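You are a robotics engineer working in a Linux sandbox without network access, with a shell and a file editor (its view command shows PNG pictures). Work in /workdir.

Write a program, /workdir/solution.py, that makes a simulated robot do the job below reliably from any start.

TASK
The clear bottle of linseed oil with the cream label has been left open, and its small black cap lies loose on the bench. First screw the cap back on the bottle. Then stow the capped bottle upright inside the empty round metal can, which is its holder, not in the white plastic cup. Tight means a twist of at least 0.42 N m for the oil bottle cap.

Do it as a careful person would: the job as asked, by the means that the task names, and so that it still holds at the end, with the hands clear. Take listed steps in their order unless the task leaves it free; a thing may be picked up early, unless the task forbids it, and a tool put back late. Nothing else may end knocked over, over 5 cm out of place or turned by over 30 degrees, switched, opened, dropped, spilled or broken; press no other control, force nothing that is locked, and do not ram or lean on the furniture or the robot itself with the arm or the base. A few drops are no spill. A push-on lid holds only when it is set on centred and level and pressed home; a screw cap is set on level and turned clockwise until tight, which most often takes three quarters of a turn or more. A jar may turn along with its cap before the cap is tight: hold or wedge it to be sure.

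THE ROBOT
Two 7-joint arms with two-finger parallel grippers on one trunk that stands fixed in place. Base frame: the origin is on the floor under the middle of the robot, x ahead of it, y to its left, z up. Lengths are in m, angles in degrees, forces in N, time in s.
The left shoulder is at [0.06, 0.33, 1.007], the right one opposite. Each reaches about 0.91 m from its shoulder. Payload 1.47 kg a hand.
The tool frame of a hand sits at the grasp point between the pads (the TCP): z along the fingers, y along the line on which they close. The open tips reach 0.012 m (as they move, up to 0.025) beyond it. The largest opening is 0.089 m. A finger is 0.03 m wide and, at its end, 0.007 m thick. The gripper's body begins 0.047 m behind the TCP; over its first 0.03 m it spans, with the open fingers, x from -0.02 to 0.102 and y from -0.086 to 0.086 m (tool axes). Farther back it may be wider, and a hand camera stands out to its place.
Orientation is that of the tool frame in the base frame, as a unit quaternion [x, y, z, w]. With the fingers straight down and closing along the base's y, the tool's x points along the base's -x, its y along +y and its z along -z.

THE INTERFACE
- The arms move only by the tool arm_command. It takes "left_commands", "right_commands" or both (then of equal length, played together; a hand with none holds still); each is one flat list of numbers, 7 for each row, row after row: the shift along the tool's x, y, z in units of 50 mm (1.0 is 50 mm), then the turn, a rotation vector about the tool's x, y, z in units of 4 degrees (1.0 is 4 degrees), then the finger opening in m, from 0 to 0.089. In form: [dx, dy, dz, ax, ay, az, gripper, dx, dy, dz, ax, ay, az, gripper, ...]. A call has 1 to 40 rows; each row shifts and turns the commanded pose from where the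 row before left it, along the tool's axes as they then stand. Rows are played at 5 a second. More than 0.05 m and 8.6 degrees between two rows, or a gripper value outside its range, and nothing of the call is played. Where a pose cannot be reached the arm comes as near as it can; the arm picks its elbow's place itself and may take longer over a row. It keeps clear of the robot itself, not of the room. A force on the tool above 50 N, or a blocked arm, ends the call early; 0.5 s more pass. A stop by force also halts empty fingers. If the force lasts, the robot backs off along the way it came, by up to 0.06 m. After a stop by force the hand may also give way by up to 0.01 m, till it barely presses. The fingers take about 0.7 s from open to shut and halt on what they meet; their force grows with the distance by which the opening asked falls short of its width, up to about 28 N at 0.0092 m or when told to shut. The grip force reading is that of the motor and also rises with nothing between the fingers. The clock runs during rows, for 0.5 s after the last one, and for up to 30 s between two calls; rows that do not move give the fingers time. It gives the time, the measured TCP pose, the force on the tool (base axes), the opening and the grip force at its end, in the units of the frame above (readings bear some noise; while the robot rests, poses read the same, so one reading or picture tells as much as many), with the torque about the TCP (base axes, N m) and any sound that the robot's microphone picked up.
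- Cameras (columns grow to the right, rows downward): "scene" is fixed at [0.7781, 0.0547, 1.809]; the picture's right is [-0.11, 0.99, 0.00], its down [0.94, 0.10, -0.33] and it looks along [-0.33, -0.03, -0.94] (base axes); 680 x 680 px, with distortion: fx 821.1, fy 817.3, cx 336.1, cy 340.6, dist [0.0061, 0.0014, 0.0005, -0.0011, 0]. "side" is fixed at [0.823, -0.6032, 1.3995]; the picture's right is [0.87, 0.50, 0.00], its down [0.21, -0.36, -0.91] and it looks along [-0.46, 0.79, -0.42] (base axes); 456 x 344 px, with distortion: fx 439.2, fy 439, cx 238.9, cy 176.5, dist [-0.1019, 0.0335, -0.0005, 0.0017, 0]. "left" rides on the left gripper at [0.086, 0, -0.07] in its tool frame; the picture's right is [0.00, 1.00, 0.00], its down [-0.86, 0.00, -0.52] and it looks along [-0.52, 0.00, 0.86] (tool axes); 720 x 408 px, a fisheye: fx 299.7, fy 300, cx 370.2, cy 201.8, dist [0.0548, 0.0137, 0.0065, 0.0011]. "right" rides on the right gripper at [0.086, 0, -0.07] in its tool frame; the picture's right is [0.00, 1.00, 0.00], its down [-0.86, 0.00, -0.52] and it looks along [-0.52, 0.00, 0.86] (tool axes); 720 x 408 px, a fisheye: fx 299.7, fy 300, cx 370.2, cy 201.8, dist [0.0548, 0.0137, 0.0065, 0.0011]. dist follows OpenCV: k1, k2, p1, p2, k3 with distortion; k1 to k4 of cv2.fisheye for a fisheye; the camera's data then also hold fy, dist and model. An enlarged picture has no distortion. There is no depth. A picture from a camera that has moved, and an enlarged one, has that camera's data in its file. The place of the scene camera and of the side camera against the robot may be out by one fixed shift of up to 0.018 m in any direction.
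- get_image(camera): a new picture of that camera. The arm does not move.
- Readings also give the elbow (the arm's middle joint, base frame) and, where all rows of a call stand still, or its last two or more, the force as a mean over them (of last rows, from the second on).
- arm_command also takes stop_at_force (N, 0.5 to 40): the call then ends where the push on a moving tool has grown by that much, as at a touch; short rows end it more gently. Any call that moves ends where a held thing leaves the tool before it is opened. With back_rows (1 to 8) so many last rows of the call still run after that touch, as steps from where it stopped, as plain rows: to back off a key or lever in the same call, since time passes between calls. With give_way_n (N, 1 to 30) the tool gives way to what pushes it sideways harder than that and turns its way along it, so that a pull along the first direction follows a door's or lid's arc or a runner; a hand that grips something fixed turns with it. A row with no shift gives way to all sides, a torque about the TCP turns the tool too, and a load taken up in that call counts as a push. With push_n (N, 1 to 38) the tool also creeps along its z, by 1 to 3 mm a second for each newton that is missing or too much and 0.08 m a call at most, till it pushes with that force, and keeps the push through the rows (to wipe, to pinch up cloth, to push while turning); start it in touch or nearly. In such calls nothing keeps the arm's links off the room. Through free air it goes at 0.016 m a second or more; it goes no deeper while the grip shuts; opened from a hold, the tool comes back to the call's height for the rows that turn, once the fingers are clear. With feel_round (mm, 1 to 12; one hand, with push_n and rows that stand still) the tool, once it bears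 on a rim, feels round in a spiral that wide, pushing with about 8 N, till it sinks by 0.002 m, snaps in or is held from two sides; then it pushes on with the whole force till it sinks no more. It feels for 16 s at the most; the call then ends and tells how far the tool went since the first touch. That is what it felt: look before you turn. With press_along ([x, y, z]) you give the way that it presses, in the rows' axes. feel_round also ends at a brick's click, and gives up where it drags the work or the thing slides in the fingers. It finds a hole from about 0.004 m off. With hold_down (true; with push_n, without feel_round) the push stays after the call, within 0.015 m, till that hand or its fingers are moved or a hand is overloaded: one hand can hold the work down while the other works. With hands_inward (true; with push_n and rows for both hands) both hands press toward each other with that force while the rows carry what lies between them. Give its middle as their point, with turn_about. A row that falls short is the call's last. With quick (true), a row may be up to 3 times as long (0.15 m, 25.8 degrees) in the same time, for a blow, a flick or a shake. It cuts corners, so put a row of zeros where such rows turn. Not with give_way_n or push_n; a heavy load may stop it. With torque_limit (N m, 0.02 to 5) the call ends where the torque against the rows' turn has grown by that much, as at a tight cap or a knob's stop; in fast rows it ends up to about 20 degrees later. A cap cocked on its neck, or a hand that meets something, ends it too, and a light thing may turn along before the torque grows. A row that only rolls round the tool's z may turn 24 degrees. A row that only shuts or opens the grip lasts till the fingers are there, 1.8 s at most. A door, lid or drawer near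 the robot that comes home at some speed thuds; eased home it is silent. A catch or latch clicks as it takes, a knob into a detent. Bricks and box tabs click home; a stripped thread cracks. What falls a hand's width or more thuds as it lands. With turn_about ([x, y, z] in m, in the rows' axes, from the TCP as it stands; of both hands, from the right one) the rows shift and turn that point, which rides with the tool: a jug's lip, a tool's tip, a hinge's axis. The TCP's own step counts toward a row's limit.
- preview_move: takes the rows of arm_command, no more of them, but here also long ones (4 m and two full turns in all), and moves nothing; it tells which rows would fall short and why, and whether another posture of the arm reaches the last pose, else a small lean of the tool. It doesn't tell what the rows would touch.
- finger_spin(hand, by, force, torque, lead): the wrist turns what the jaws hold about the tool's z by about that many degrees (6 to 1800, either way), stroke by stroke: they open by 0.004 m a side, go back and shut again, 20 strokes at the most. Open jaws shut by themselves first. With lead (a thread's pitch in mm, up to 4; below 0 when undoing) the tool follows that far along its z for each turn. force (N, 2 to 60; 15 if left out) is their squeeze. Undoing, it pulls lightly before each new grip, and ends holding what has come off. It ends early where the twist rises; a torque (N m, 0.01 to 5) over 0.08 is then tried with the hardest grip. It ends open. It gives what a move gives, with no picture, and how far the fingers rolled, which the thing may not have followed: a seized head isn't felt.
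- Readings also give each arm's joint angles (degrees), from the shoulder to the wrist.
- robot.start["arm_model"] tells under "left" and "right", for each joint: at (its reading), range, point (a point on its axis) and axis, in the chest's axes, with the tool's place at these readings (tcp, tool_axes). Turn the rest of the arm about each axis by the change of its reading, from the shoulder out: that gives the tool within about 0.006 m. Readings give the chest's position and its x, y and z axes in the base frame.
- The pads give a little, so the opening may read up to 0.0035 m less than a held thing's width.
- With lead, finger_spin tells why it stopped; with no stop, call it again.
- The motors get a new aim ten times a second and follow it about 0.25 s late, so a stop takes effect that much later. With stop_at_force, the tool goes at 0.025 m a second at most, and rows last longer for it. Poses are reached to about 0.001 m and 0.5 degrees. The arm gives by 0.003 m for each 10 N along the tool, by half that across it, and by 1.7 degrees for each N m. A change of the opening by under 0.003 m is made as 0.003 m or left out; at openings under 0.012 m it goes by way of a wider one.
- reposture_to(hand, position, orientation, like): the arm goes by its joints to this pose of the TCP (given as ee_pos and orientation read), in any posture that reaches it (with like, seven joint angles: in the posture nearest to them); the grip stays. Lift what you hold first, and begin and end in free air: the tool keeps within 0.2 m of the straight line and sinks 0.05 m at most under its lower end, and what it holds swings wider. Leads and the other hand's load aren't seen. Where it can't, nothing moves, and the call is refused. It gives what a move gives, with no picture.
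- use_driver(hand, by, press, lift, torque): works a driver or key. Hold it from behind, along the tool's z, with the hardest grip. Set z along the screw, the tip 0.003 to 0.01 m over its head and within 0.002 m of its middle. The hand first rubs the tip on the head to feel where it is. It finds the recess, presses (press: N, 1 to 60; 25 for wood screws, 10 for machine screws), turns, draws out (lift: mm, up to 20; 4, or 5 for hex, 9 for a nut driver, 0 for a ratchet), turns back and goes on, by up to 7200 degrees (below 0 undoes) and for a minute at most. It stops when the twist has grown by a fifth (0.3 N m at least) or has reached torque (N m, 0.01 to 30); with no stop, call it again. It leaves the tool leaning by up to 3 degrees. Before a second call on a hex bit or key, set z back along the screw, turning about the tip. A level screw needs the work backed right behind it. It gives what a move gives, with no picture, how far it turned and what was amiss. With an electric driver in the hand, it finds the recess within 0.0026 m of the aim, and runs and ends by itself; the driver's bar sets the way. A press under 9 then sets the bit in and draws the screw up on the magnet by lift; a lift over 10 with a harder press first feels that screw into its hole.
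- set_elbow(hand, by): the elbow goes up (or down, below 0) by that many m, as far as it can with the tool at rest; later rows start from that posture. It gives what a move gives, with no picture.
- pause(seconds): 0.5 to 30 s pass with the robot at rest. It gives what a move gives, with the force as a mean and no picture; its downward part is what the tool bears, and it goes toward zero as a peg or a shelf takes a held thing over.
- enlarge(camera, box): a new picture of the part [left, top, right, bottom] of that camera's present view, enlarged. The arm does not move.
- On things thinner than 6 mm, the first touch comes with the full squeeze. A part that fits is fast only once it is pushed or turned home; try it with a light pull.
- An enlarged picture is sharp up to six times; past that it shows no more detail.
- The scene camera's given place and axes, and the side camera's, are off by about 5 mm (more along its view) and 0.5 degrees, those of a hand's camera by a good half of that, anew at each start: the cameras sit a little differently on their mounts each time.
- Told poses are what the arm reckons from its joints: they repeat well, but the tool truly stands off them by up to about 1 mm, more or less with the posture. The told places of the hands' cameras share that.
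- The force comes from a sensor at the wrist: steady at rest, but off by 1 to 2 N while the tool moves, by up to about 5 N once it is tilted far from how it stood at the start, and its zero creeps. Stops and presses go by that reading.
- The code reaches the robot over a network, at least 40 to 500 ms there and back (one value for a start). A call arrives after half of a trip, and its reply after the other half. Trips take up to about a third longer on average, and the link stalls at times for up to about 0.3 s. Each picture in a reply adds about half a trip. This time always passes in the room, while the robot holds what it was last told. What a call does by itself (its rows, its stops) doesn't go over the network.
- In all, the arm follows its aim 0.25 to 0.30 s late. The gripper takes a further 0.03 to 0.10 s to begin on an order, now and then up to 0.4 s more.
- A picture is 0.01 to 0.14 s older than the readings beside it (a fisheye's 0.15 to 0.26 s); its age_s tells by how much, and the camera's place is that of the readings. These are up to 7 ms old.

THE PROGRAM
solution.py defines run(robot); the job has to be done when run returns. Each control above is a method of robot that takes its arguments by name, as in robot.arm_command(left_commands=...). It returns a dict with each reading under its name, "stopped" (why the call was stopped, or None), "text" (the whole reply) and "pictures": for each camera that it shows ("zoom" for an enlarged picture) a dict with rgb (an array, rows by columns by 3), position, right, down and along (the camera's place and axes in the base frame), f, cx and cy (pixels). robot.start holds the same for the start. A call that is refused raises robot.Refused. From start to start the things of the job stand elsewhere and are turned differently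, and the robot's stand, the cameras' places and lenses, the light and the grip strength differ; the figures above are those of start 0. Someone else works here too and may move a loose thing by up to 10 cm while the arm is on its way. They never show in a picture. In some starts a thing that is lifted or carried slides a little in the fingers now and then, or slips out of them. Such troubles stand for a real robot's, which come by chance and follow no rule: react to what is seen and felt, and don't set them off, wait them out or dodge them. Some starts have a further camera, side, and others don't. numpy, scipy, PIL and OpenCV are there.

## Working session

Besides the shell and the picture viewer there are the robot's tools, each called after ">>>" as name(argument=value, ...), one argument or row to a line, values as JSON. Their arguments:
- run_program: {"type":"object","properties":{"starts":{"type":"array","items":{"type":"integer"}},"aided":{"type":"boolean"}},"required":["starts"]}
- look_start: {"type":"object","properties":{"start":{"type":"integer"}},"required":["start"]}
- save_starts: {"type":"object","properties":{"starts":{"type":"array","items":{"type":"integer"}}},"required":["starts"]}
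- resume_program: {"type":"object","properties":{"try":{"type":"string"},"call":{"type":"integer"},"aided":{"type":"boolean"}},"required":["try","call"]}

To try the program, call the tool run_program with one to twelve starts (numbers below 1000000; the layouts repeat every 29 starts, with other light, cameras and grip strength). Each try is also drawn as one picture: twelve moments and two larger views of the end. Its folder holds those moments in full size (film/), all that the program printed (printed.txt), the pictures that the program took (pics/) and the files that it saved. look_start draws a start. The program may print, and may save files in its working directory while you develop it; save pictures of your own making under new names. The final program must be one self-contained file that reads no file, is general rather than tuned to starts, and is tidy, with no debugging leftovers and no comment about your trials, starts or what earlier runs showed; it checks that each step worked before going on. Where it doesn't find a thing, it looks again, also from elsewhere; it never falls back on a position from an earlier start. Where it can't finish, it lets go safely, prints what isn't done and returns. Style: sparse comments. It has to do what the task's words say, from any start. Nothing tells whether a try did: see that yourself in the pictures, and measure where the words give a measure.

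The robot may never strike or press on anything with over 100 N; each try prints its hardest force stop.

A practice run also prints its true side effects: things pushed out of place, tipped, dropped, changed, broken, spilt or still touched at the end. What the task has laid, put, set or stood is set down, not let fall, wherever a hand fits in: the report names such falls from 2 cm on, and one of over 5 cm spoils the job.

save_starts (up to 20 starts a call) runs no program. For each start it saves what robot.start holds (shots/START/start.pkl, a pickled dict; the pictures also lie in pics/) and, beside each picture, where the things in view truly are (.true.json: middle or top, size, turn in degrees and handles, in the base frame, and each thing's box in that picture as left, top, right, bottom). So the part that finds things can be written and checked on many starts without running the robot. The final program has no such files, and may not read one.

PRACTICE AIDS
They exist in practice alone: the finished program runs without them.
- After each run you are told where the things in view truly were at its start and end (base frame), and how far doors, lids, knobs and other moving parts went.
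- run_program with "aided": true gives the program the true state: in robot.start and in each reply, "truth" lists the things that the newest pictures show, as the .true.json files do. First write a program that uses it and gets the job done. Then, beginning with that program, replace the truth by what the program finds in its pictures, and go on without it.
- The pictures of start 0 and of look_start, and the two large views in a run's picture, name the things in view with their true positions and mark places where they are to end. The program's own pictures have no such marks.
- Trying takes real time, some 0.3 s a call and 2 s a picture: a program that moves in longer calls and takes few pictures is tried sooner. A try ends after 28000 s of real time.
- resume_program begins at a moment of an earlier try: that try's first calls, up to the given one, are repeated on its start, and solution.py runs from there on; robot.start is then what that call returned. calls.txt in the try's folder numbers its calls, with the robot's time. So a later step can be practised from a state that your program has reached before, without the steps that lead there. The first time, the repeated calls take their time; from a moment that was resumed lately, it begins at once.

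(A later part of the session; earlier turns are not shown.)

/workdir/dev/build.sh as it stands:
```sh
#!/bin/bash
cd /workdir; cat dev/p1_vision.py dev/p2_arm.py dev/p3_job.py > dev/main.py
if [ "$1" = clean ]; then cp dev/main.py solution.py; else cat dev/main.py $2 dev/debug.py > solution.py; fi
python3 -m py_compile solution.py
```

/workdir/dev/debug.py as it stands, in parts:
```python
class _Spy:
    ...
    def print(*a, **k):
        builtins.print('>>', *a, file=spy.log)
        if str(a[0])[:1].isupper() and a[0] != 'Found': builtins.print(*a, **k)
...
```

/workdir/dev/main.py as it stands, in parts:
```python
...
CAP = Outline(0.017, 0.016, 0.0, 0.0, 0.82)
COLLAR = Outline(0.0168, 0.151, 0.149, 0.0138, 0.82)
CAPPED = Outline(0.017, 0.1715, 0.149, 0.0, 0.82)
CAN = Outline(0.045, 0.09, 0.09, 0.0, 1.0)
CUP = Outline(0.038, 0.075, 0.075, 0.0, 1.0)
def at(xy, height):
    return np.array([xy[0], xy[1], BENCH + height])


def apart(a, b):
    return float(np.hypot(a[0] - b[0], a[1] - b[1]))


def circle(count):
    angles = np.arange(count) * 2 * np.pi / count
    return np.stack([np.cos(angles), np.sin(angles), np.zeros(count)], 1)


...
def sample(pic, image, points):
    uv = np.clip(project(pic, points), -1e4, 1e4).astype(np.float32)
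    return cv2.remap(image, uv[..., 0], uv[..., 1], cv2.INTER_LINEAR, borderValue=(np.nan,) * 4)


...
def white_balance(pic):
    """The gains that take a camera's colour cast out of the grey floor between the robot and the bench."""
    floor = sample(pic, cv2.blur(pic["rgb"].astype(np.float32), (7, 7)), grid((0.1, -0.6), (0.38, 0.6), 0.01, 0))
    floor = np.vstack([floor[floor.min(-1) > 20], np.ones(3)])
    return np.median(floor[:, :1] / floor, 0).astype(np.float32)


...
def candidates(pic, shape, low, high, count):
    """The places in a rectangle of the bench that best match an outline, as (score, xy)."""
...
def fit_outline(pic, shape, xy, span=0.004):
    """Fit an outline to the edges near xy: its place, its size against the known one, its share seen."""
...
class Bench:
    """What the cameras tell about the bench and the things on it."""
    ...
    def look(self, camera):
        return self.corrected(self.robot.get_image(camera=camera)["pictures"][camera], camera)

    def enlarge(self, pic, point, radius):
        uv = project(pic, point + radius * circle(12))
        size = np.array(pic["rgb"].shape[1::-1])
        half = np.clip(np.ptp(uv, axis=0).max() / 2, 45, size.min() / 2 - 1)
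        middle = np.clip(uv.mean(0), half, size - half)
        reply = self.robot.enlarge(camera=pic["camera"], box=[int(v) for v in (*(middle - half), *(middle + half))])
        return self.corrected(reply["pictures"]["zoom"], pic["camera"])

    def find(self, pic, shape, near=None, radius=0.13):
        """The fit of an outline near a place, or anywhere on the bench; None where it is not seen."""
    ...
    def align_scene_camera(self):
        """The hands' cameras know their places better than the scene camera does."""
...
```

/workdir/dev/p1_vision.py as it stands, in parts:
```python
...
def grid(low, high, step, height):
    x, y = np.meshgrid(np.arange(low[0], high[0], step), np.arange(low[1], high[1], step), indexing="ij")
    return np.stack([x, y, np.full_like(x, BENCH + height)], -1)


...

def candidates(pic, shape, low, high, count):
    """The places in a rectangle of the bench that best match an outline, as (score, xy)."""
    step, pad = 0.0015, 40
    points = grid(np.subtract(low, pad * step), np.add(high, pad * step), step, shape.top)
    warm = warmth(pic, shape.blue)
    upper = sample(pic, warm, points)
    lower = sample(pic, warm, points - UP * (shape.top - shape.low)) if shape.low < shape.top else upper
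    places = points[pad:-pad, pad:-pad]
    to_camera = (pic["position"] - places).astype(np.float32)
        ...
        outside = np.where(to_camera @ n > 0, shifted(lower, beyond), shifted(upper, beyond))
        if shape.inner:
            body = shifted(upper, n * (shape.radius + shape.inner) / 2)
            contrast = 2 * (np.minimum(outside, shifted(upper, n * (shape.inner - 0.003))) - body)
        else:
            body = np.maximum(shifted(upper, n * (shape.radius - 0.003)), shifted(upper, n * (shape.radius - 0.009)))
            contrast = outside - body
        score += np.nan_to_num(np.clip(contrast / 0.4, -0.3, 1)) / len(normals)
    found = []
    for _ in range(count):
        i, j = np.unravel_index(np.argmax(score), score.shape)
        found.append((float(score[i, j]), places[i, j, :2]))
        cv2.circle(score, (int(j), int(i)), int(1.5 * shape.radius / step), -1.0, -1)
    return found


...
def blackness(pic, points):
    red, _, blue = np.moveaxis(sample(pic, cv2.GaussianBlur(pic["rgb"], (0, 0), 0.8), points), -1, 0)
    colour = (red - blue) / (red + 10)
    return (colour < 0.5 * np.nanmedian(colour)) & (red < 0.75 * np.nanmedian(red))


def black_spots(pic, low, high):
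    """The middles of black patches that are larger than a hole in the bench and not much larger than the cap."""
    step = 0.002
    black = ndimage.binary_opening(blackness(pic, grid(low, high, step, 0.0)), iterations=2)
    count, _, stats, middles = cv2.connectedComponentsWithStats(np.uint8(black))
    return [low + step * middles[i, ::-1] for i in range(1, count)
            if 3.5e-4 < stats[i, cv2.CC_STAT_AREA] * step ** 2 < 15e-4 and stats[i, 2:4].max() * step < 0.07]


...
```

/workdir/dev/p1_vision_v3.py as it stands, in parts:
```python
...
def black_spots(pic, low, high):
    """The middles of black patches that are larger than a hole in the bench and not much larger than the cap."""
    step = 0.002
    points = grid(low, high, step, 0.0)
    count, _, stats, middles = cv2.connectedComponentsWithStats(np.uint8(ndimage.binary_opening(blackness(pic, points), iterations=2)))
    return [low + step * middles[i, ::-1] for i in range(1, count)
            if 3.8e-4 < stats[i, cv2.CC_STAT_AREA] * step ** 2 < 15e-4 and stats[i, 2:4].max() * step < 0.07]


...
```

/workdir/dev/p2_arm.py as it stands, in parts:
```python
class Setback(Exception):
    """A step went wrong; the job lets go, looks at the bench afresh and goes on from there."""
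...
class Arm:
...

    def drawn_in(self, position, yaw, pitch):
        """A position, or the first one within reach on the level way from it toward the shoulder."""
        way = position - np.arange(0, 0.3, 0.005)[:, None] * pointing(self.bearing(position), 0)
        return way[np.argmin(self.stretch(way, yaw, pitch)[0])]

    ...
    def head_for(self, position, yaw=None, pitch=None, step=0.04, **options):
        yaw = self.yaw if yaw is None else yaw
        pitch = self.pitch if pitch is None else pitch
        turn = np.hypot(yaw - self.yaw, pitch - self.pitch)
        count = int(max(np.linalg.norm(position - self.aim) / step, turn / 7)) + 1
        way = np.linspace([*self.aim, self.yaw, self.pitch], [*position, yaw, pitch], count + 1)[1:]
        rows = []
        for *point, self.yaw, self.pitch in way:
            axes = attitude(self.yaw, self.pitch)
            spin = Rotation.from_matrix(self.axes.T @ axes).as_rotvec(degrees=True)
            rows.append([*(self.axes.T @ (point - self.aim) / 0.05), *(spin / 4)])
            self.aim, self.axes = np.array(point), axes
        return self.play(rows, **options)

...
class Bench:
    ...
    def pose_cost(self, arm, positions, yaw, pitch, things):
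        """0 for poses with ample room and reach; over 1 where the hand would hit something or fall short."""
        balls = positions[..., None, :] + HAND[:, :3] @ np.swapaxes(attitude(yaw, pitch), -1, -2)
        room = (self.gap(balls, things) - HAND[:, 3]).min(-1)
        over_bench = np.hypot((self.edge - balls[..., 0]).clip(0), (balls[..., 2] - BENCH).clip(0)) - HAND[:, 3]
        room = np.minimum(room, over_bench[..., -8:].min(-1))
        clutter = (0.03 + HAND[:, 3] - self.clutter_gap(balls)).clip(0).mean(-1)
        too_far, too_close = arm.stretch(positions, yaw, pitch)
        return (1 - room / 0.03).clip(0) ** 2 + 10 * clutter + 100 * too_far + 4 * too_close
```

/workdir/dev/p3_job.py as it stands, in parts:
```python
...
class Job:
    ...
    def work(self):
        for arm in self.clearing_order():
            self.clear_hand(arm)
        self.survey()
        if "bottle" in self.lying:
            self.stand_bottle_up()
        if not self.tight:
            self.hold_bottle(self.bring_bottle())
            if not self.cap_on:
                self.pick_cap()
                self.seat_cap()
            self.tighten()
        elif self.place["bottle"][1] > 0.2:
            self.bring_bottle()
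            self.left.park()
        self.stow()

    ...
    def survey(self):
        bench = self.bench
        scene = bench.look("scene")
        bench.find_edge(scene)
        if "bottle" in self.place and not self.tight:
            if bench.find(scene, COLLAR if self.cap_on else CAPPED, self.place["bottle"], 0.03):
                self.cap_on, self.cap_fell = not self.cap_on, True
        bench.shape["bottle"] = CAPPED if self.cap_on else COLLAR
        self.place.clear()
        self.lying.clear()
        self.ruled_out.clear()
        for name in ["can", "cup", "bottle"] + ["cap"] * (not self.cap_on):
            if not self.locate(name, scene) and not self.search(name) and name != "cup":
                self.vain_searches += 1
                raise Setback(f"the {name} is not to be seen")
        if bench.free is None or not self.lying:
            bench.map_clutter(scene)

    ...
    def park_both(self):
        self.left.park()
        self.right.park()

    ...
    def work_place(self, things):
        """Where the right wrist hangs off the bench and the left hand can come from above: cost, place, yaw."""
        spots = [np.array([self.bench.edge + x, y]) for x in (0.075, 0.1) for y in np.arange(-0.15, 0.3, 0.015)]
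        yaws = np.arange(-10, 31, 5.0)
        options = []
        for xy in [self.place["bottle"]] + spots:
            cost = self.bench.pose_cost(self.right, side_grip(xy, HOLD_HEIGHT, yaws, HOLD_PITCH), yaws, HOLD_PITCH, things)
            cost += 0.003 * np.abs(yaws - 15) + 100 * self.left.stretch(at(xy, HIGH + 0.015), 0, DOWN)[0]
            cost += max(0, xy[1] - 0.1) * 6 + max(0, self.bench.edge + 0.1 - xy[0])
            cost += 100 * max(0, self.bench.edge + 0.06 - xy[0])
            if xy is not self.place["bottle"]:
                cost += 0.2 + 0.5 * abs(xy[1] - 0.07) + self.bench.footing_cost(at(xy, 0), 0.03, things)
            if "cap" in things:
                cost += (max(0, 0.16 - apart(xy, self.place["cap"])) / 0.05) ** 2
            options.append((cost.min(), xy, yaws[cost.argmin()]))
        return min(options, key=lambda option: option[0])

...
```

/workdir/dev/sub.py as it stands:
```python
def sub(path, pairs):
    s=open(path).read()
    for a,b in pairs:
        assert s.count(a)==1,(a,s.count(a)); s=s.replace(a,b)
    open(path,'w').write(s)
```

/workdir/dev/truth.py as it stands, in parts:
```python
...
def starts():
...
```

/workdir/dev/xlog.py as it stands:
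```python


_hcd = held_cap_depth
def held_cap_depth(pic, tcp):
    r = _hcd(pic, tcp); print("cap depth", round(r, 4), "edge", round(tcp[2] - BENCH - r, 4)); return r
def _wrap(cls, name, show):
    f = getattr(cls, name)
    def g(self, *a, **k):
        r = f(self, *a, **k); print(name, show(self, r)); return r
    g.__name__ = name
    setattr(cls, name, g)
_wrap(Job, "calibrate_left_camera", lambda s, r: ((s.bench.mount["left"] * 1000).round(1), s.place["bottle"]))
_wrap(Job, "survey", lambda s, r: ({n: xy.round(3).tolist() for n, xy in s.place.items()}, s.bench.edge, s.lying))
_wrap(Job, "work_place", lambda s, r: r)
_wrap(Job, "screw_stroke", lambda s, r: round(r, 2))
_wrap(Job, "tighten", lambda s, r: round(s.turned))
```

```bash
cd /workdir; cat dev/truth.py; cat > dev/t_false.py <<'E'
import sys,os,glob,json,re
sys.path.insert(0,'/workdir/dev')
import numpy as np
from PIL import Image
from main import *
from truth import starts
from multiprocessing import Pool
def load(f):
    p=json.load(open(f[:-4]+'.json')); p['rgb']=np.array(Image.open(f).convert('RGB')).astype(np.float32); p['position']=np.array(p['position']); return p
N=(('can','quench can',CAN),('cup','mixing cup',CUP),('bottle','linseed oil bottle',COLLAR),('cap','oil bottle cap',CAP),('capped',None,CAPPED))
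def one(a):
    f,T=a
    p=load(f); p['rgb']*=white_balance(load(os.path.dirname(f)+'/000_scene.png')); out=[]
    for n,tn,shape in N:
        for k,(sc,xy) in enumerate(candidates(p,shape,Bench.LOW,Bench.FAR,6)):
            true=tn is not None and apart(xy,T[tn])<0.04
            if sc<(0.17 if shape.inner else 0.4) and not true: continue
            fit=fit_outline(p,shape,xy)
            rgb=np.nanmedian(sample(p,p['rgb'],at(xy,shape.top)+np.linspace(0.2,0.8,4)[:,None,None]*shape.radius*circle(12)).reshape(-1,3),0)
            out.append((n,true,k,sc,fit.scale,fit.share,fit.against,(rgb[2]-rgb[0])/(rgb.sum()+30),(rgb[1]-rgb[0])/(rgb.sum()+30),*xy,f))
    return out
if __name__=='__main__':
    cv2.setNumThreads(1)
    TT={};jobs=[]
    for i,st,T in starts(): TT[i%29]=T; jobs.append((f'shots/{i}/pics/000_scene.png',T))
    seen=set()
    for d in sorted(glob.glob('runs/0[2-9]*'),reverse=True):
        i=int(d.split('start')[1]); fs=sorted(glob.glob(d+'/pics/*scene.png'))
        if i in seen or len(fs)<2 or not 5<int(os.path.basename(fs[1])[:3])<20 or d[5:8] in ('041','043'): continue
        seen.add(i); jobs.append((fs[1],TT[i%29]))
    with Pool(2) as p: res=sum(p.map(one,jobs),[])
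    import pickle; pickle.dump(res,open('/tmp/false.pkl','wb'))
    np.set_printoptions(precision=2,suppress=True,linewidth=200); print(len(jobs),'pictures; columns: rank score scale share against blue green')
    for n,_,_ in N:
        a=np.array([r[2:9] for r in res if r[0]==n and r[1]])
        if len(a): print(n,'true',len(a)); print(np.percentile(a,[0,3,50,97,100],axis=0))
        F=[r for r in res if r[0]==n and not r[1]]; near=[r for r in F if abs(r[4]-1.01)<0.07 and r[5]>0.36 and r[6]<0.3*r[5]]
        print(n,'false',len(F),'nearly passing',len(near))
        for r in sorted(near,key=lambda r:-r[5])[:14]: print('   ',np.array(r[2:11]),r[11])
E
dev/build.sh clean; time python3 -W ignore dev/t_false.py
```

```text
import pickle, json, glob, numpy as np
def starts():
    ids=sorted(int(p.split('/')[1]) for p in glob.glob('shots/*'))
    T={}
    for i in ids:
        th=T.setdefault(i%29,{})
        for f in glob.glob(f'shots/{i}/pics/*.true.json'):
            for t in json.load(open(f))['things']: th[t['name']]=np.array(t['centre'][:2])
    for k,th in T.items():
        off=None
        if 'oil bottle cap' in th: off=th['oil bottle cap']-[0.6,0.25]
        elif 'mixing cup' in th: off=th['mixing cup']-[0.68,0]
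        elif 'vice jaw' in th: off=th['vice jaw']-[0.483,0.67]
        else: off=np.array([-0.05,-0.05])
        th['off']=off; th['oil bottle cap']=off+[0.6,0.25]; th['mixing cup']=off+[0.68,0]
    for i in ids: yield i,pickle.load(open(f'shots/{i}/start.pkl','rb')),T[i%29]
221 pictures; columns: rank score scale share against blue green
can true 221
[[ 0.    0.48  0.98  0.57  0.   -0.04 -0.01]
 [ 0.    0.62  0.99  0.67  0.   -0.03 -0.01]
 [ 0.    1.    1.    1.    0.   -0.01  0.  ]
 [ 0.    1.    1.03  1.    0.06  0.01  0.01]
 [ 3.    1.    1.04  1.    0.21  0.03  0.01]]
can false 654 nearly passing 53
    [1.   0.61 1.01 0.68 0.   0.26 0.09 0.51 0.67] shots/242/pics/000_scene.png
    [1.   0.65 1.01 0.64 0.   0.27 0.09 0.52 0.63] shots/5/pics/000_scene.png
    [1.   0.69 0.96 0.64 0.   0.28 0.1  0.51 0.61] runs/044_start326/pics/009_scene.png
    [2.   0.61 0.95 0.62 0.   0.27 0.09 0.54 0.62] shots/71/pics/000_scene.png
    [3.   0.51 1.06 0.62 0.   0.25 0.09 0.51 0.63] shots/119/pics/000_scene.png
    [0.   0.66 1.03 0.62 0.   0.27 0.09 0.55 0.63] runs/044_start323/pics/012_scene.png
    [3.   0.58 0.98 0.6  0.   0.27 0.09 0.51 0.67] shots/41/pics/000_scene.png
    [3.   0.56 0.96 0.6  0.   0.27 0.09 0.51 0.67] shots/244/pics/000_scene.png
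    [1.   0.61 1.   0.58 0.   0.26 0.09 0.56 0.61] shots/75/pics/000_scene.png
    [1.   0.66 1.01 0.58 0.   0.27 0.09 0.52 0.63] runs/033_start5/pics/009_scene.png
    [ 5.    0.51  0.98  0.58  0.12 -0.03  0.09  0.79 -0.42] runs/022_start133/pics/009_scene.png
    [1.   0.59 1.06 0.57 0.   0.26 0.09 0.5  0.68] shots/66/pics/000_scene.png
    [3.   0.54 1.06 0.57 0.   0.25 0.08 0.51 0.63] runs/042_start119/pics/011_scene.png
    [ 5.    0.51  0.97  0.56  0.11 -0.02  0.09  0.79 -0.42] shots/133/pics/000_scene.png
cup true 221
[[ 0.    0.88  0.98  0.85  0.   -0.03 -0.01]
 [ 0.    0.92  1.    0.97  0.   -0.02 -0.  ]
 [ 0.    0.99  1.02  1.    0.   -0.    0.  ]
 [ 0.    1.    1.04  1.    0.03  0.    0.01]
 [ 0.    1.    1.04  1.    0.1   0.01  0.01]]
cup false 733 nearly passing 80
    [1.   0.54 1.02 0.6  0.   0.26 0.09 0.57 0.64] shots/75/pics/000_scene.png
    [4.   0.52 0.97 0.6  0.   0.2  0.1  0.46 0.61] shots/120/pics/000_scene.png
    [3.   0.57 0.95 0.6  0.01 0.25 0.09 0.58 0.66] shots/133/pics/000_scene.png
    [1.   0.58 1.   0.6  0.   0.27 0.09 0.53 0.64] runs/044_start326/pics/009_scene.png
    [3.   0.59 0.94 0.6  0.01 0.26 0.09 0.58 0.66] runs/022_start133/pics/009_scene.png
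    [ 3.    0.51  0.97  0.58  0.14 -0.05 -0.04  0.84  0.34] shots/35/pics/000_scene.png
    [2.   0.56 0.95 0.58 0.04 0.26 0.08 0.53 0.69] shots/211/pics/000_scene.png
    [ 4.    0.51  0.97  0.57  0.    0.02  0.17  0.77 -0.48] shots/35/pics/000_scene.png
    [2.   0.54 0.96 0.57 0.03 0.27 0.09 0.51 0.7 ] shots/68/pics/000_scene.png
    [3.   0.54 1.   0.57 0.   0.26 0.09 0.55 0.64] shots/71/pics/000_scene.png
    [ 2.    0.52  0.96  0.57  0.15 -0.05 -0.04  0.91  0.28] shots/175/pics/000_scene.png
    [ 5.    0.41  0.99  0.57  0.    0.01  0.11  0.76 -0.52] shots/210/pics/000_scene.png
    [1.   0.57 1.   0.57 0.   0.26 0.09 0.53 0.69] runs/044_start327/pics/011_scene.png
    [2.   0.56 0.96 0.56 0.04 0.23 0.08 0.56 0.54] shots/71/pics/000_scene.png
bottle true 263
[[ 0.    0.11  0.87  0.    0.   -0.34 -0.18]
 [ 0.    0.12  0.91  0.14  0.05 -0.33 -0.18]
 [ 0.    0.88  1.03  0.75  0.23 -0.25 -0.14]
 [ 5.    0.99  1.25  0.95  0.85 -0.08 -0.04]
 [ 5.    1.    1.93  1.    1.   -0.02 -0.01]]
bottle false 420 nearly passing 0
cap true 221
[[0.   1.   0.98 0.85 0.   0.01 0.  ]
 [0.   1.   0.99 0.88 0.   0.01 0.  ]
 [0.   1.   1.01 1.   0.   0.02 0.01]
 [0.   1.   1.05 1.   0.12 0.02 0.01]
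 [0.   1.   1.06 1.   0.15 0.02 0.01]]
cap false 1087 nearly passing 196
    [ 4.    0.73  0.99  0.78  0.01 -0.02 -0.    0.91  0.12] runs/039_start300/pics/009_scene.png
    [ 5.    0.71  1.    0.76  0.04 -0.01 -0.01  0.97  0.09] shots/133/pics/000_scene.png
    [ 5.    0.72  1.    0.76  0.04 -0.02 -0.01  0.97  0.09] runs/022_start133/pics/009_scene.png
    [ 5.    0.7   0.99  0.75  0.01 -0.01 -0.    0.91  0.08] shots/154/pics/000_scene.png
    [ 5.    0.71  0.99  0.75  0.04 -0.01 -0.01  0.92  0.13] shots/211/pics/000_scene.png
    [ 5.    0.71  0.96  0.74  0.03 -0.02 -0.01  0.98  0.1 ] shots/17/pics/000_scene.png
    [ 5.    0.72  0.96  0.74  0.04 -0.02 -0.    0.92  0.13] runs/038_start97/pics/009_scene.png
    [ 2.    0.7   0.97  0.74  0.03 -0.01 -0.01  0.96  0.07] runs/038_start249/pics/009_scene.png
    [ 4.    0.72  0.96  0.74  0.03 -0.02 -0.01  0.98  0.1 ] runs/021_start17/pics/009_scene.png
    [ 2.    0.71  0.98  0.72  0.04 -0.02 -0.    0.91  0.13] shots/124/pics/000_scene.png
    [ 1.    0.72  0.97  0.71  0.04 -0.01 -0.01  0.96  0.08] shots/33/pics/000_scene.png
    [ 4.    0.71  1.02  0.71  0.07 -0.02 -0.    0.91  0.14] shots/68/pics/000_scene.png
    [ 2.    0.7   0.96  0.71  0.04 -0.02 -0.01  0.92  0.07] shots/219/pics/000_scene.png
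    [ 3.    0.7   0.99  0.71  0.04 -0.01 -0.01  0.96  0.07] shots/249/pics/000_scene.png
capped false 1318 nearly passing 124
    [ 2.    0.49  0.99  0.94  0.06 -0.02 -0.02  0.6   0.  ] runs/038_start246/pics/009_scene.png
    [ 1.    0.48  0.97  0.93  0.07 -0.02 -0.02  0.69  0.11] shots/116/pics/000_scene.png
    [ 3.    0.48  0.99  0.93  0.07 -0.02 -0.02  0.6   0.  ] shots/246/pics/000_scene.png
    [1.   0.84 1.01 0.74 0.   0.3  0.08 0.47 0.55] shots/75/pics/000_scene.png
    [ 2.    0.73  1.01  0.74  0.06 -0.01 -0.    0.89  0.1 ] shots/148/pics/000_scene.png
    [ 5.    0.73  0.98  0.72  0.06 -0.01 -0.    0.92  0.07] shots/71/pics/000_scene.png
    [ 3.    0.76  1.    0.72  0.12 -0.04 -0.01  0.87 -0.5 ] shots/133/pics/000_scene.png
    [ 3.    0.76  1.    0.72  0.14 -0.03 -0.02  0.87 -0.5 ] runs/022_start133/pics/009_scene.png
    [ 2.    0.71  1.03  0.71  0.08 -0.02 -0.01  0.95  0.08] shots/207/pics/000_scene.png
    [2.   0.81 1.03 0.71 0.01 0.3  0.09 0.42 0.6 ] shots/244/pics/000_scene.png
    [2.   0.82 1.03 0.71 0.03 0.3  0.08 0.42 0.54] runs/044_start326/pics/009_scene.png
    [ 2.    0.71  1.01  0.69  0.08 -0.02 -0.01  0.95  0.09] runs/037_start207/pics/009_scene.png
    [ 5.    0.7   1.04  0.69  0.07 -0.01 -0.01  0.89  0.14] runs/022_start95/pics/009_scene.png
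    [ 4.    0.6   1.07  0.68  0.07  0.01  0.    0.69 -0.61] shots/16/pics/000_scene.png
real	1m56.092s
user	3m23.718s
sys	0m19.227s
```

```bash
cd /workdir; python3 - <<'E'
import sys; sys.path.insert(0,'/workdir/dev')
from sub import sub
sub('dev/p1_vision.py',[
('''def candidates(pic, shape, low, high, count):''','''def painted(pic, points, size):
    """Where a square of that many grid points holds blue or green, as only the tools on the bench do."""
    red, green, blue = np.moveaxis(sample(pic, cv2.GaussianBlur(pic["rgb"], (0, 0), 1.2), points), -1, 0)
    coloured = np.maximum(blue - red, 2 * (green - red)) > 0.12 * (red + green + blue + 30)
    return cv2.blur(coloured.astype(np.float32), (size, size)) > 0.2


def candidates(pic, shape, low, high, count):'''),
('''    found = []
    for _ in range(count):''','''    score[painted(pic, places, int(1.4 * shape.radius / step))] = 0
    found = []
    for _ in range(count):'''),
('''    black = ndimage.binary_opening(blackness(pic, grid(low, high, step, 0.0)), iterations=2)
''','''    points = grid(low, high, step, 0.0)
    black = ndimage.binary_opening(blackness(pic, points) & ~painted(pic, points, 12), iterations=2)
'''),
])
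sub('dev/p2_arm.py',[
('''        yaw = self.yaw if yaw is None else yaw
''','''        if self.overreach(position) > max(self.overreach(self.aim), 0) + 0.001:
            raise Setback(f"the {self.name} hand would come too near the other arm")
        yaw = self.yaw if yaw is None else yaw
'''),
('''    def drawn_in(self, position, yaw, pitch):''','''    def overreach(self, positions):
        """Metres by which positions lie inside the room that the other arm parks in."""
        return -self.side * positions[..., 1] - 0.2

    def drawn_in(self, position, yaw, pitch):'''),
('''        return (1 - room / 0.03).clip(0) ** 2 +''','''        too_far += (arm.overreach(positions) + 0.02).clip(0)
        return (1 - room / 0.03).clip(0) ** 2 +'''),
])
sub('dev/p3_job.py',[
('''        elif self.place["bottle"][1] > 0.2:''','''        elif self.right.overreach(self.place["bottle"]) > -0.02:'''),
('''for y in np.arange(-0.15, 0.3, 0.015)]''','''for y in np.arange(-0.15, 0.17, 0.015)]'''),
])
E
dev/build.sh clean; time python3 -W ignore dev/t_false.py | cut -c1-140 | grep -A6 -E 'true|false'; cat dev/t_plan3.py
```

```text
can true 221
[[ 0.    0.48  0.98  0.57  0.   -0.04 -0.01]
 [ 0.    0.62  0.99  0.67  0.   -0.03 -0.01]
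 [ 0.    1.    1.    1.    0.   -0.01  0.  ]
 [ 0.    1.    1.03  1.    0.06  0.01  0.01]
 [ 1.    1.    1.04  1.    0.21  0.03  0.01]]
can false 504 nearly passing 0
cup true 221
[[ 0.    0.88  0.98  0.85  0.   -0.03 -0.01]
 [ 0.    0.92  1.    0.97  0.   -0.02 -0.  ]
 [ 0.    0.99  1.02  1.    0.   -0.    0.  ]
 [ 0.    1.    1.04  1.    0.03  0.    0.01]
 [ 0.    1.    1.04  1.    0.1   0.01  0.01]]
cup false 553 nearly passing 8
    [ 2.    0.51  0.99  0.57  0.17 -0.05 -0.03  0.86  0.39] shots/211/pics/000_scene.png
    [ 5.    0.49  0.95  0.47  0.04  0.01  0.02  0.76 -0.62] shots/133/pics/000_scene.png
    [ 4.    0.46  1.05  0.47  0.    0.04  0.02  0.33 -0.41] runs/039_start301/pics/009_scene.png
    [ 1.    0.53  1.07  0.44  0.03  0.01  0.    0.51 -0.05] shots/250/pics/000_scene.png
    [ 4.    0.45  0.95  0.42  0.03 -0.    0.    0.74 -0.62] shots/214/pics/000_scene.png
    [ 4.    0.49  0.95  0.42  0.07  0.01  0.01  0.76 -0.62] runs/022_start133/pics/009_scene.png
--
bottle true 265
[[ 0.    0.11  0.87  0.    0.   -0.34 -0.18]
 [ 0.    0.12  0.91  0.14  0.05 -0.33 -0.18]
 [ 0.    0.87  1.03  0.75  0.24 -0.25 -0.14]
 [ 5.    0.99  1.27  0.95  0.85 -0.08 -0.04]
 [ 5.    1.    1.93  1.    1.   -0.02 -0.01]]
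bottle false 382 nearly passing 0
cap true 221
[[0.   1.   0.98 0.85 0.   0.01 0.  ]
 [0.   1.   0.99 0.88 0.   0.01 0.  ]
 [0.   1.   1.01 1.   0.   0.02 0.01]
 [0.   1.   1.05 1.   0.12 0.02 0.01]
 [0.   1.   1.06 1.   0.15 0.02 0.01]]
cap false 1085 nearly passing 321
    [ 1.    0.7   1.    0.78  0.   -0.01  0.    0.91  0.07] shots/61/pics/000_scene.png
    [ 1.    0.7   1.01  0.78  0.01 -0.01 -0.01  0.91  0.13] runs/044_start327/pics/011_scene.png
    [ 1.    0.73  0.99  0.78  0.01 -0.02 -0.    0.91  0.12] runs/039_start300/pics/009_scene.png
    [ 1.    0.68  1.02  0.76  0.01 -0.01 -0.    0.95  0.13] shots/77/pics/000_scene.png
    [ 2.    0.71  1.    0.76  0.04 -0.01 -0.01  0.97  0.09] shots/133/pics/000_scene.png
    [ 2.    0.68  1.    0.76  0.   -0.01 -0.    0.91  0.07] shots/150/pics/000_scene.png
--
capped false 1316 nearly passing 146
    [ 2.    0.49  0.99  0.94  0.06 -0.02 -0.02  0.6   0.  ] runs/038_start246/pics/009_scene.png
    [ 1.    0.48  0.97  0.93  0.07 -0.02 -0.02  0.69  0.11] shots/116/pics/000_scene.png
    [ 3.    0.48  0.99  0.93  0.07 -0.02 -0.02  0.6   0.  ] shots/246/pics/000_scene.png
    [ 1.    0.73  1.01  0.74  0.06 -0.01 -0.    0.89  0.1 ] shots/148/pics/000_scene.png
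    [ 2.    0.73  0.98  0.72  0.06 -0.01 -0.    0.92  0.07] shots/71/pics/000_scene.png
    [ 2.    0.76  1.    0.72  0.12 -0.04 -0.01  0.87 -0.5 ] shots/133/pics/000_scene.png
import sys,os,io,contextlib
sys.path.insert(0,'/workdir/dev')
from main import *
from truth import starts
from multiprocessing import Pool
class R:
    def __init__(s,st): s.start=st
def one(a):
    i,st,T=a
    j=Job(R(st)); b=j.bench
    pic=b.corrected(st['pictures']['scene'],'scene'); b.find_edge(pic)
    b.place.update(can=T['quench can'],cup=T['mixing cup'],bottle=T['linseed oil bottle'],cap=T['oil bottle cap'])
    b.map_clutter(pic); base=dict(b.place); rng=np.random.default_rng(i); out=[]
    for k in range(30):
        while True:
            P=dict(base)
            P['bottle']=T['off']+[rng.uniform(0.64,0.84),rng.uniform(0.09,0.24)]
            P['can']=T['off']+[rng.uniform(0.52,0.83),rng.uniform(-0.37,0.07)]
            if k>=15:
                n=rng.choice(list(P)); P[n]=P[n]+rng.uniform(0.03,0.1)*pointing(rng.uniform(0,360),0)[:2]
            if all(apart(P[a],P[c])>BULK[a][0]+BULK[c][0]+(0.03 if k<15 else 0.015) for a in P for c in P if a<c) and all(P[a][0]>b.edge+BULK[a][0] for a in P): break
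        b.place.clear(); b.place.update(P); c={}
        cost=j.work_place(b.others('bottle'))[0]
        if cost>max(0.9,0.1+j.work_place(b.others('bottle','cap'))[0]):
            c['cap0']=j.top_yaw(j.left,b.place['cap'],b.others('cap'))[1]
            with contextlib.redirect_stdout(io.StringIO()): b.place['cap']=j.tipping_place(j.left,'cap')[0][:2]
        th=b.others('bottle')
        cost,spot,yaw=j.work_place(th); c['work']=cost/1.4
        if spot is not b.place['bottle']:
            arm=min((j.left,j.right),key=lambda arm:j.side_yaw(arm,b.place['bottle'],FETCH_HEIGHT,th)[1]-0.2*arm.side)
            c['fetch']=j.side_yaw(arm,b.place['bottle'],FETCH_HEIGHT,th)[1]; c['put']=j.side_yaw(arm,spot,FETCH_HEIGHT,th)[1]
            b.place['bottle']=spot
        c['cap']=j.top_yaw(j.left,b.place['cap'],b.others('cap'))[1]
        del b.place['cap']; j.cap_on=True
        if apart(b.place['bottle'],b.place['can'])>0.18:
            c['f2']=j.side_yaw(j.right,b.place['bottle'],FETCH_HEIGHT,b.others('bottle'))[1]
            b.place['bottle']=j.spot_beside_can()[:2]
        c['pick']=j.side_yaw(j.right,b.place['bottle'],STOW_HEIGHT,b.others('bottle'))[1]
        c['can']=j.side_yaw(j.right,b.place['can'],STOW_HEIGHT,b.others('bottle','can'))[1]
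        out.append((k>=15,{n:round(float(v),2) for n,v in c.items() if v>1},{n:v.round(2).tolist() for n,v in P.items()},round(b.edge,2)))
    return out
if __name__=='__main__':
    cv2.setNumThreads(1)
    with Pool(os.cpu_count()) as p: res=sum(p.map(one,[s for s in starts() if s[0]<20]),[])
    for m in (False,True):
        r=[x for x in res if x[0]==m]; print('moved',m,len(r),sum(bool(x[1]) for x in r))
        for x in r:
            if x[1]: print('  ',*x[1:])
real	1m56.170s
user	3m19.344s
sys	0m27.970s
```

```bash
cd /workdir; cat > dev/x10.py <<'E'


def run(robot):
    j = Job(robot); b = j.bench
    b.align_scene_camera(); j.park_both()
    pic = b.look("scene")
    for name, shape in (("cap", CAP), ("capped", CAPPED), ("cup", CUP)):
        for k, (score, xy) in enumerate(candidates(pic, shape, b.LOW, b.FAR, 6)):
            f0 = fit_outline(pic, shape, xy)
            if score < 0.4 or (k == 0 and name != "capped") or f0.share < 0.4 or f0.against > 0.4 * f0.share: continue
            distance = np.linalg.norm(at(xy, shape.top) - pic["position"])
            view = b.enlarge(pic, at(xy, shape.top), shape.radius + 0.025)
            xy = candidates(view, shape, xy - 0.012, xy + 0.012, 1)[0][1]
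            fit = fit_outline(view, shape, xy)
            ok = abs(fit.scale - 1.01) < 0.04 + 0.012 / distance and fit.share > 0.42 and fit.against < 0.2 * fit.share
            if ok or (fit.share > 0.35 and fit.against < 0.5 * fit.share): print("F", name, round(score, 2), xy.round(2), np.round(fit[1:], 2), "PASS" * bool(ok))
E
dev/build.sh dbg dev/x10.py
```

```text
(no output)
```

>>> run_program(
  starts=[61,300,133,148,71,246,211],
  aided=true,
)

```text
start 61: the program ran to its end; ended at 25 s after 18 calls; force stops 0; side effects: none; picture: runs/045_start61/film.png
truly, at the start (base frame, m): linseed oil bottle middle [0.774, 0.171, 0.964], turned -15.0 degrees; quench can middle [0.651, -0.257, 0.925], turned -21.0 degrees; vice screw bar middle [0.358, 0.62, 0.926], turned to 0.0 degrees (shut 0.0, open 200.0); vice jaw middle [0.433, 0.62, 0.95], slid to -0.0 (shut 0.0, open 0.08); mixing cup middle [0.63, -0.05, 0.918], turned 180.0 degrees
truly, at the end (base frame, m): linseed oil bottle middle [0.774, 0.171, 0.964], turned -15.0 degrees; quench can middle [0.651, -0.257, 0.925], turned -21.0 degrees; oil bottle cap middle [0.55, 0.2, 0.888], turned 180.0 degrees; vice jaw middle [0.433, 0.62, 0.95], slid to -0.0 (shut 0.0, open 0.08); cordless drill middle [0.722, -0.496, 0.991], turned -120.0 degrees; vice screw bar middle [0.358, 0.62, 0.926], turned to 0.0 degrees (shut 0.0, open 200.0)
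truly, parts that move: vice screw bar turns from 0 (shut) to 200 (open) degrees: 0 at the start, 0 to 0 on the way, 0 at the end; vice jaw slides from 0 (shut) to 80 (open) mm: -0 at the start, -0 to -0 on the way, -0 at the end
F cup 0.5 [ 0.63 -0.27] [1.18 0.68 0.01]

start 300: the program ran to its end; ended at 24 s after 18 calls; force stops 0; side effects: none; picture: runs/045_start300/film.png
truly, at the start (base frame, m): linseed oil bottle middle [0.717, 0.189, 0.964], turned -54.0 degrees; quench can middle [0.582, -0.247, 0.925], turned -46.0 degrees; vice screw bar middle [0.358, 0.67, 0.926], turned to 0.0 degrees (shut 0.0, open 200.0); vice jaw middle [0.433, 0.67, 0.95], slid to -0.0 (shut 0.0, open 0.08); mixing cup middle [0.63, 0.0, 0.918], turned 180.0 degrees
truly, at the end (base frame, m): linseed oil bottle middle [0.717, 0.189, 0.964], turned -54.0 degrees; quench can middle [0.582, -0.247, 0.925], turned -46.0 degrees; oil bottle cap middle [0.55, 0.25, 0.888], turned 180.0 degrees; cordless drill middle [0.722, -0.446, 0.991], turned -120.0 degrees; vice jaw middle [0.433, 0.67, 0.95], slid to -0.0 (shut 0.0, open 0.08); vice screw bar middle [0.358, 0.67, 0.926], turned to 0.0 degrees (shut 0.0, open 200.0)
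truly, parts that move: vice screw bar turns from 0 (shut) to 200 (open) degrees: 0 at the start, 0 to 0 on the way, 0 at the end; vice jaw slides from 0 (shut) to 80 (open) mm: -0 at the start, -0 to -0 on the way, -0 at the end
F cup 0.51 [ 0.57 -0.25] [1.17 0.64 0.06]

start 133: the program ran to its end; ended at 23 s after 17 calls; force stops 0; side effects: none; picture: runs/045_start133/film.png
truly, at the start (base frame, m): linseed oil bottle middle [0.667, 0.095, 0.964], turned 177.0 degrees; quench can middle [0.825, -0.275, 0.925], turned -103.0 degrees; vice screw bar middle [0.408, 0.62, 0.926], turned to 0.0 degrees (shut 0.0, open 200.0); vice jaw middle [0.483, 0.62, 0.95], slid to -0.0 (shut 0.0, open 0.08)
truly, at the end (base frame, m): linseed oil bottle middle [0.667, 0.095, 0.964], turned 177.0 degrees; quench can middle [0.825, -0.275, 0.925], turned -103.0 degrees; oil bottle cap middle [0.6, 0.2, 0.888], turned 180.0 degrees; vice jaw middle [0.483, 0.62, 0.95], slid to -0.0 (shut 0.0, open 0.08); vice screw bar middle [0.408, 0.62, 0.926], turned to 0.0 degrees (shut 0.0, open 200.0); cordless drill middle [0.772, -0.496, 0.991], turned -120.0 degrees
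truly, parts that move: vice screw bar turns from 0 (shut) to 200 (open) degrees: 0 at the start, 0 to 0 on the way, 0 at the end; vice jaw slides from 0 (shut) to 80 (open) mm: -0 at the start, -0 to -0 on the way, -0 at the end
F capped 0.73 [ 0.93 -0.51] [0.9  0.36 0.04] 
F cup 0.49 [ 0.82 -0.29] [1.17 0.54 0.06]

start 148: the program ran to its end; ended at 25 s after 18 calls; force stops 0; side effects: none; picture: runs/045_start148/film.png
truly, at the start (base frame, m): linseed oil bottle middle [0.774, 0.171, 0.964], turned -15.0 degrees; quench can middle [0.651, -0.257, 0.925], turned -21.0 degrees; vice jaw middle [0.433, 0.62, 0.95], slid to -0.0 (shut 0.0, open 0.08); vice screw bar middle [0.358, 0.62, 0.926], turned to 0.0 degrees (shut 0.0, open 200.0)
truly, at the end (base frame, m): linseed oil bottle middle [0.774, 0.171, 0.964], turned -15.0 degrees; quench can middle [0.651, -0.257, 0.925], turned -21.0 degrees; oil bottle cap middle [0.55, 0.2, 0.888], turned 180.0 degrees; vice jaw middle [0.433, 0.62, 0.95], slid to -0.0 (shut 0.0, open 0.08); cordless drill middle [0.722, -0.496, 0.991], turned -120.0 degrees; vice screw bar middle [0.358, 0.62, 0.926], turned to 0.0 degrees (shut 0.0, open 200.0)
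truly, parts that move: vice jaw slides from 0 (shut) to 80 (open) mm: -0 at the start, -0 to -0 on the way, -0 at the end; vice screw bar turns from 0 (shut) to 200 (open) degrees: 0 at the start, 0 to 0 on the way, 0 at the end
F cup 0.53 [ 0.64 -0.27] [1.17 0.67 0.03]

start 71: the program ran to its end; ended at 23 s after 17 calls; force stops 0; side effects: none; picture: runs/045_start71/film.png
truly, at the start (base frame, m): linseed oil bottle middle [0.743, 0.102, 0.964], turned 68.0 degrees; quench can middle [0.599, -0.411, 0.925], turned -15.0 degrees; vice jaw middle [0.483, 0.62, 0.95], slid to -0.0 (shut 0.0, open 0.08); vice screw bar middle [0.408, 0.62, 0.926], turned to 0.0 degrees (shut 0.0, open 200.0)
truly, at the end (base frame, m): linseed oil bottle middle [0.743, 0.102, 0.964], turned 68.0 degrees; quench can middle [0.599, -0.411, 0.925], turned -15.0 degrees; oil bottle cap middle [0.6, 0.2, 0.888], turned 180.0 degrees; vice jaw middle [0.483, 0.62, 0.95], slid to -0.0 (shut 0.0, open 0.08); vice screw bar middle [0.408, 0.62, 0.926], turned to 0.0 degrees (shut 0.0, open 200.0); cordless drill middle [0.772, -0.496, 0.991], turned -120.0 degrees
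truly, parts that move: vice jaw slides from 0 (shut) to 80 (open) mm: -0 at the start, -0 to -0 on the way, -0 at the end; vice screw bar turns from 0 (shut) to 200 (open) degrees: 0 at the start, 0 to 0 on the way, 0 at the end
F capped 0.68 [ 0.94 -0.53] [1.07 0.36 0.08] 
F cup 0.49 [ 0.59 -0.42] [1.17 0.65 0.04]

start 246: the program ran to its end; ended at 21 s after 13 calls; force stops 0; side effects: none; picture: runs/045_start246/film.png
truly, at the start (base frame, m): linseed oil bottle middle [0.602, 0.008, 0.964], turned 115.0 degrees; quench can middle [0.516, -0.316, 0.925], turned 4.0 degrees; vice jaw middle [0.433, 0.57, 0.95], slid to -0.0 (shut 0.0, open 0.08); vice screw bar middle [0.358, 0.57, 0.926], turned to 0.0 degrees (shut 0.0, open 200.0)
truly, at the end (base frame, m): linseed oil bottle middle [0.602, 0.008, 0.964], turned 115.0 degrees; quench can middle [0.516, -0.316, 0.925], turned 4.0 degrees; vice jaw middle [0.433, 0.57, 0.95], slid to -0.0 (shut 0.0, open 0.08); vice screw bar middle [0.358, 0.57, 0.926], turned to 0.0 degrees (shut 0.0, open 200.0); oil bottle cap middle [0.55, 0.15, 0.888], turned -180.0 degrees; cordless drill middle [0.722, -0.546, 0.991], turned -120.0 degrees; mixing cup middle [0.63, -0.1, 0.918], turned -180.0 degrees
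truly, parts that move: vice jaw slides from 0 (shut) to 80 (open) mm: -0 at the start, -0 to -0 on the way, -0 at the end; vice screw bar turns from 0 (shut) to 200 (open) degrees: 0 at the start, 0 to 0 on the way, 0 at the end
F capped 0.47 [0.6  0.01] [0.95 0.69 0.26] 
F cup 0.46 [ 0.5  -0.32] [1.18 0.57 0.08]

start 211: the program ran to its end; ended at 27 s after 19 calls; force stops 0; side effects: none; picture: runs/045_start211/film.png
truly, at the start (base frame, m): linseed oil bottle middle [0.723, 0.221, 0.964], turned -62.0 degrees; quench can middle [0.571, -0.312, 0.925], turned 84.0 degrees; vice screw bar middle [0.358, 0.67, 0.926], turned to 0.0 degrees (shut 0.0, open 200.0); vice jaw middle [0.433, 0.67, 0.95], slid to -0.0 (shut 0.0, open 0.08); mixing cup middle [0.63, 0.0, 0.918], turned -180.0 degrees
truly, at the end (base frame, m): linseed oil bottle middle [0.723, 0.221, 0.964], turned -62.0 degrees; quench can middle [0.571, -0.312, 0.925], turned 84.0 degrees; oil bottle cap middle [0.55, 0.25, 0.888], turned -180.0 degrees; cordless drill middle [0.722, -0.446, 0.991], turned -120.0 degrees; vice jaw middle [0.433, 0.67, 0.95], slid to -0.0 (shut 0.0, open 0.08); vice screw bar middle [0.358, 0.67, 0.926], turned to 0.0 degrees (shut 0.0, open 200.0)
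truly, parts that move: vice screw bar turns from 0 (shut) to 200 (open) degrees: 0 at the start, 0 to 0 on the way, 0 at the end; vice jaw slides from 0 (shut) to 80 (open) mm: -0 at the start, -0 to -0 on the way, -0 at the end
```

```bash
cd /workdir; python3 - <<'E'
import sys; sys.path.insert(0,'/workdir/dev')
from sub import sub
sub('dev/p3_job.py',[
('''            if bench.find(scene, COLLAR if self.cap_on else CAPPED, self.place["bottle"], 0.03):
                self.cap_on, self.cap_fell = not self.cap_on, True
''','''            capped, bare = (bool(bench.find(scene, shape, self.place["bottle"], 0.03)) for shape in (CAPPED, COLLAR))
            if capped != bare and capped != self.cap_on:
                self.cap_on, self.cap_fell = capped, True
'''),
])
E
dev/build.sh dbg dev/xlog.py; time python3 -W ignore dev/t_plan3.py
```

```text
moved False 300 0
moved True 300 2
   {'work': 1.62} {'can': [0.55, 0.06], 'cup': [0.68, 0.0], 'bottle': [0.82, 0.17], 'cap': [0.6, 0.25]} 0.48
   {'cap0': 1.38} {'can': [0.62, -0.33], 'cup': [0.68, -0.1], 'bottle': [0.68, 0.03], 'cap': [0.62, 0.05]} 0.47
real	0m31.156s
user	0m55.009s
sys	0m0.506s
```

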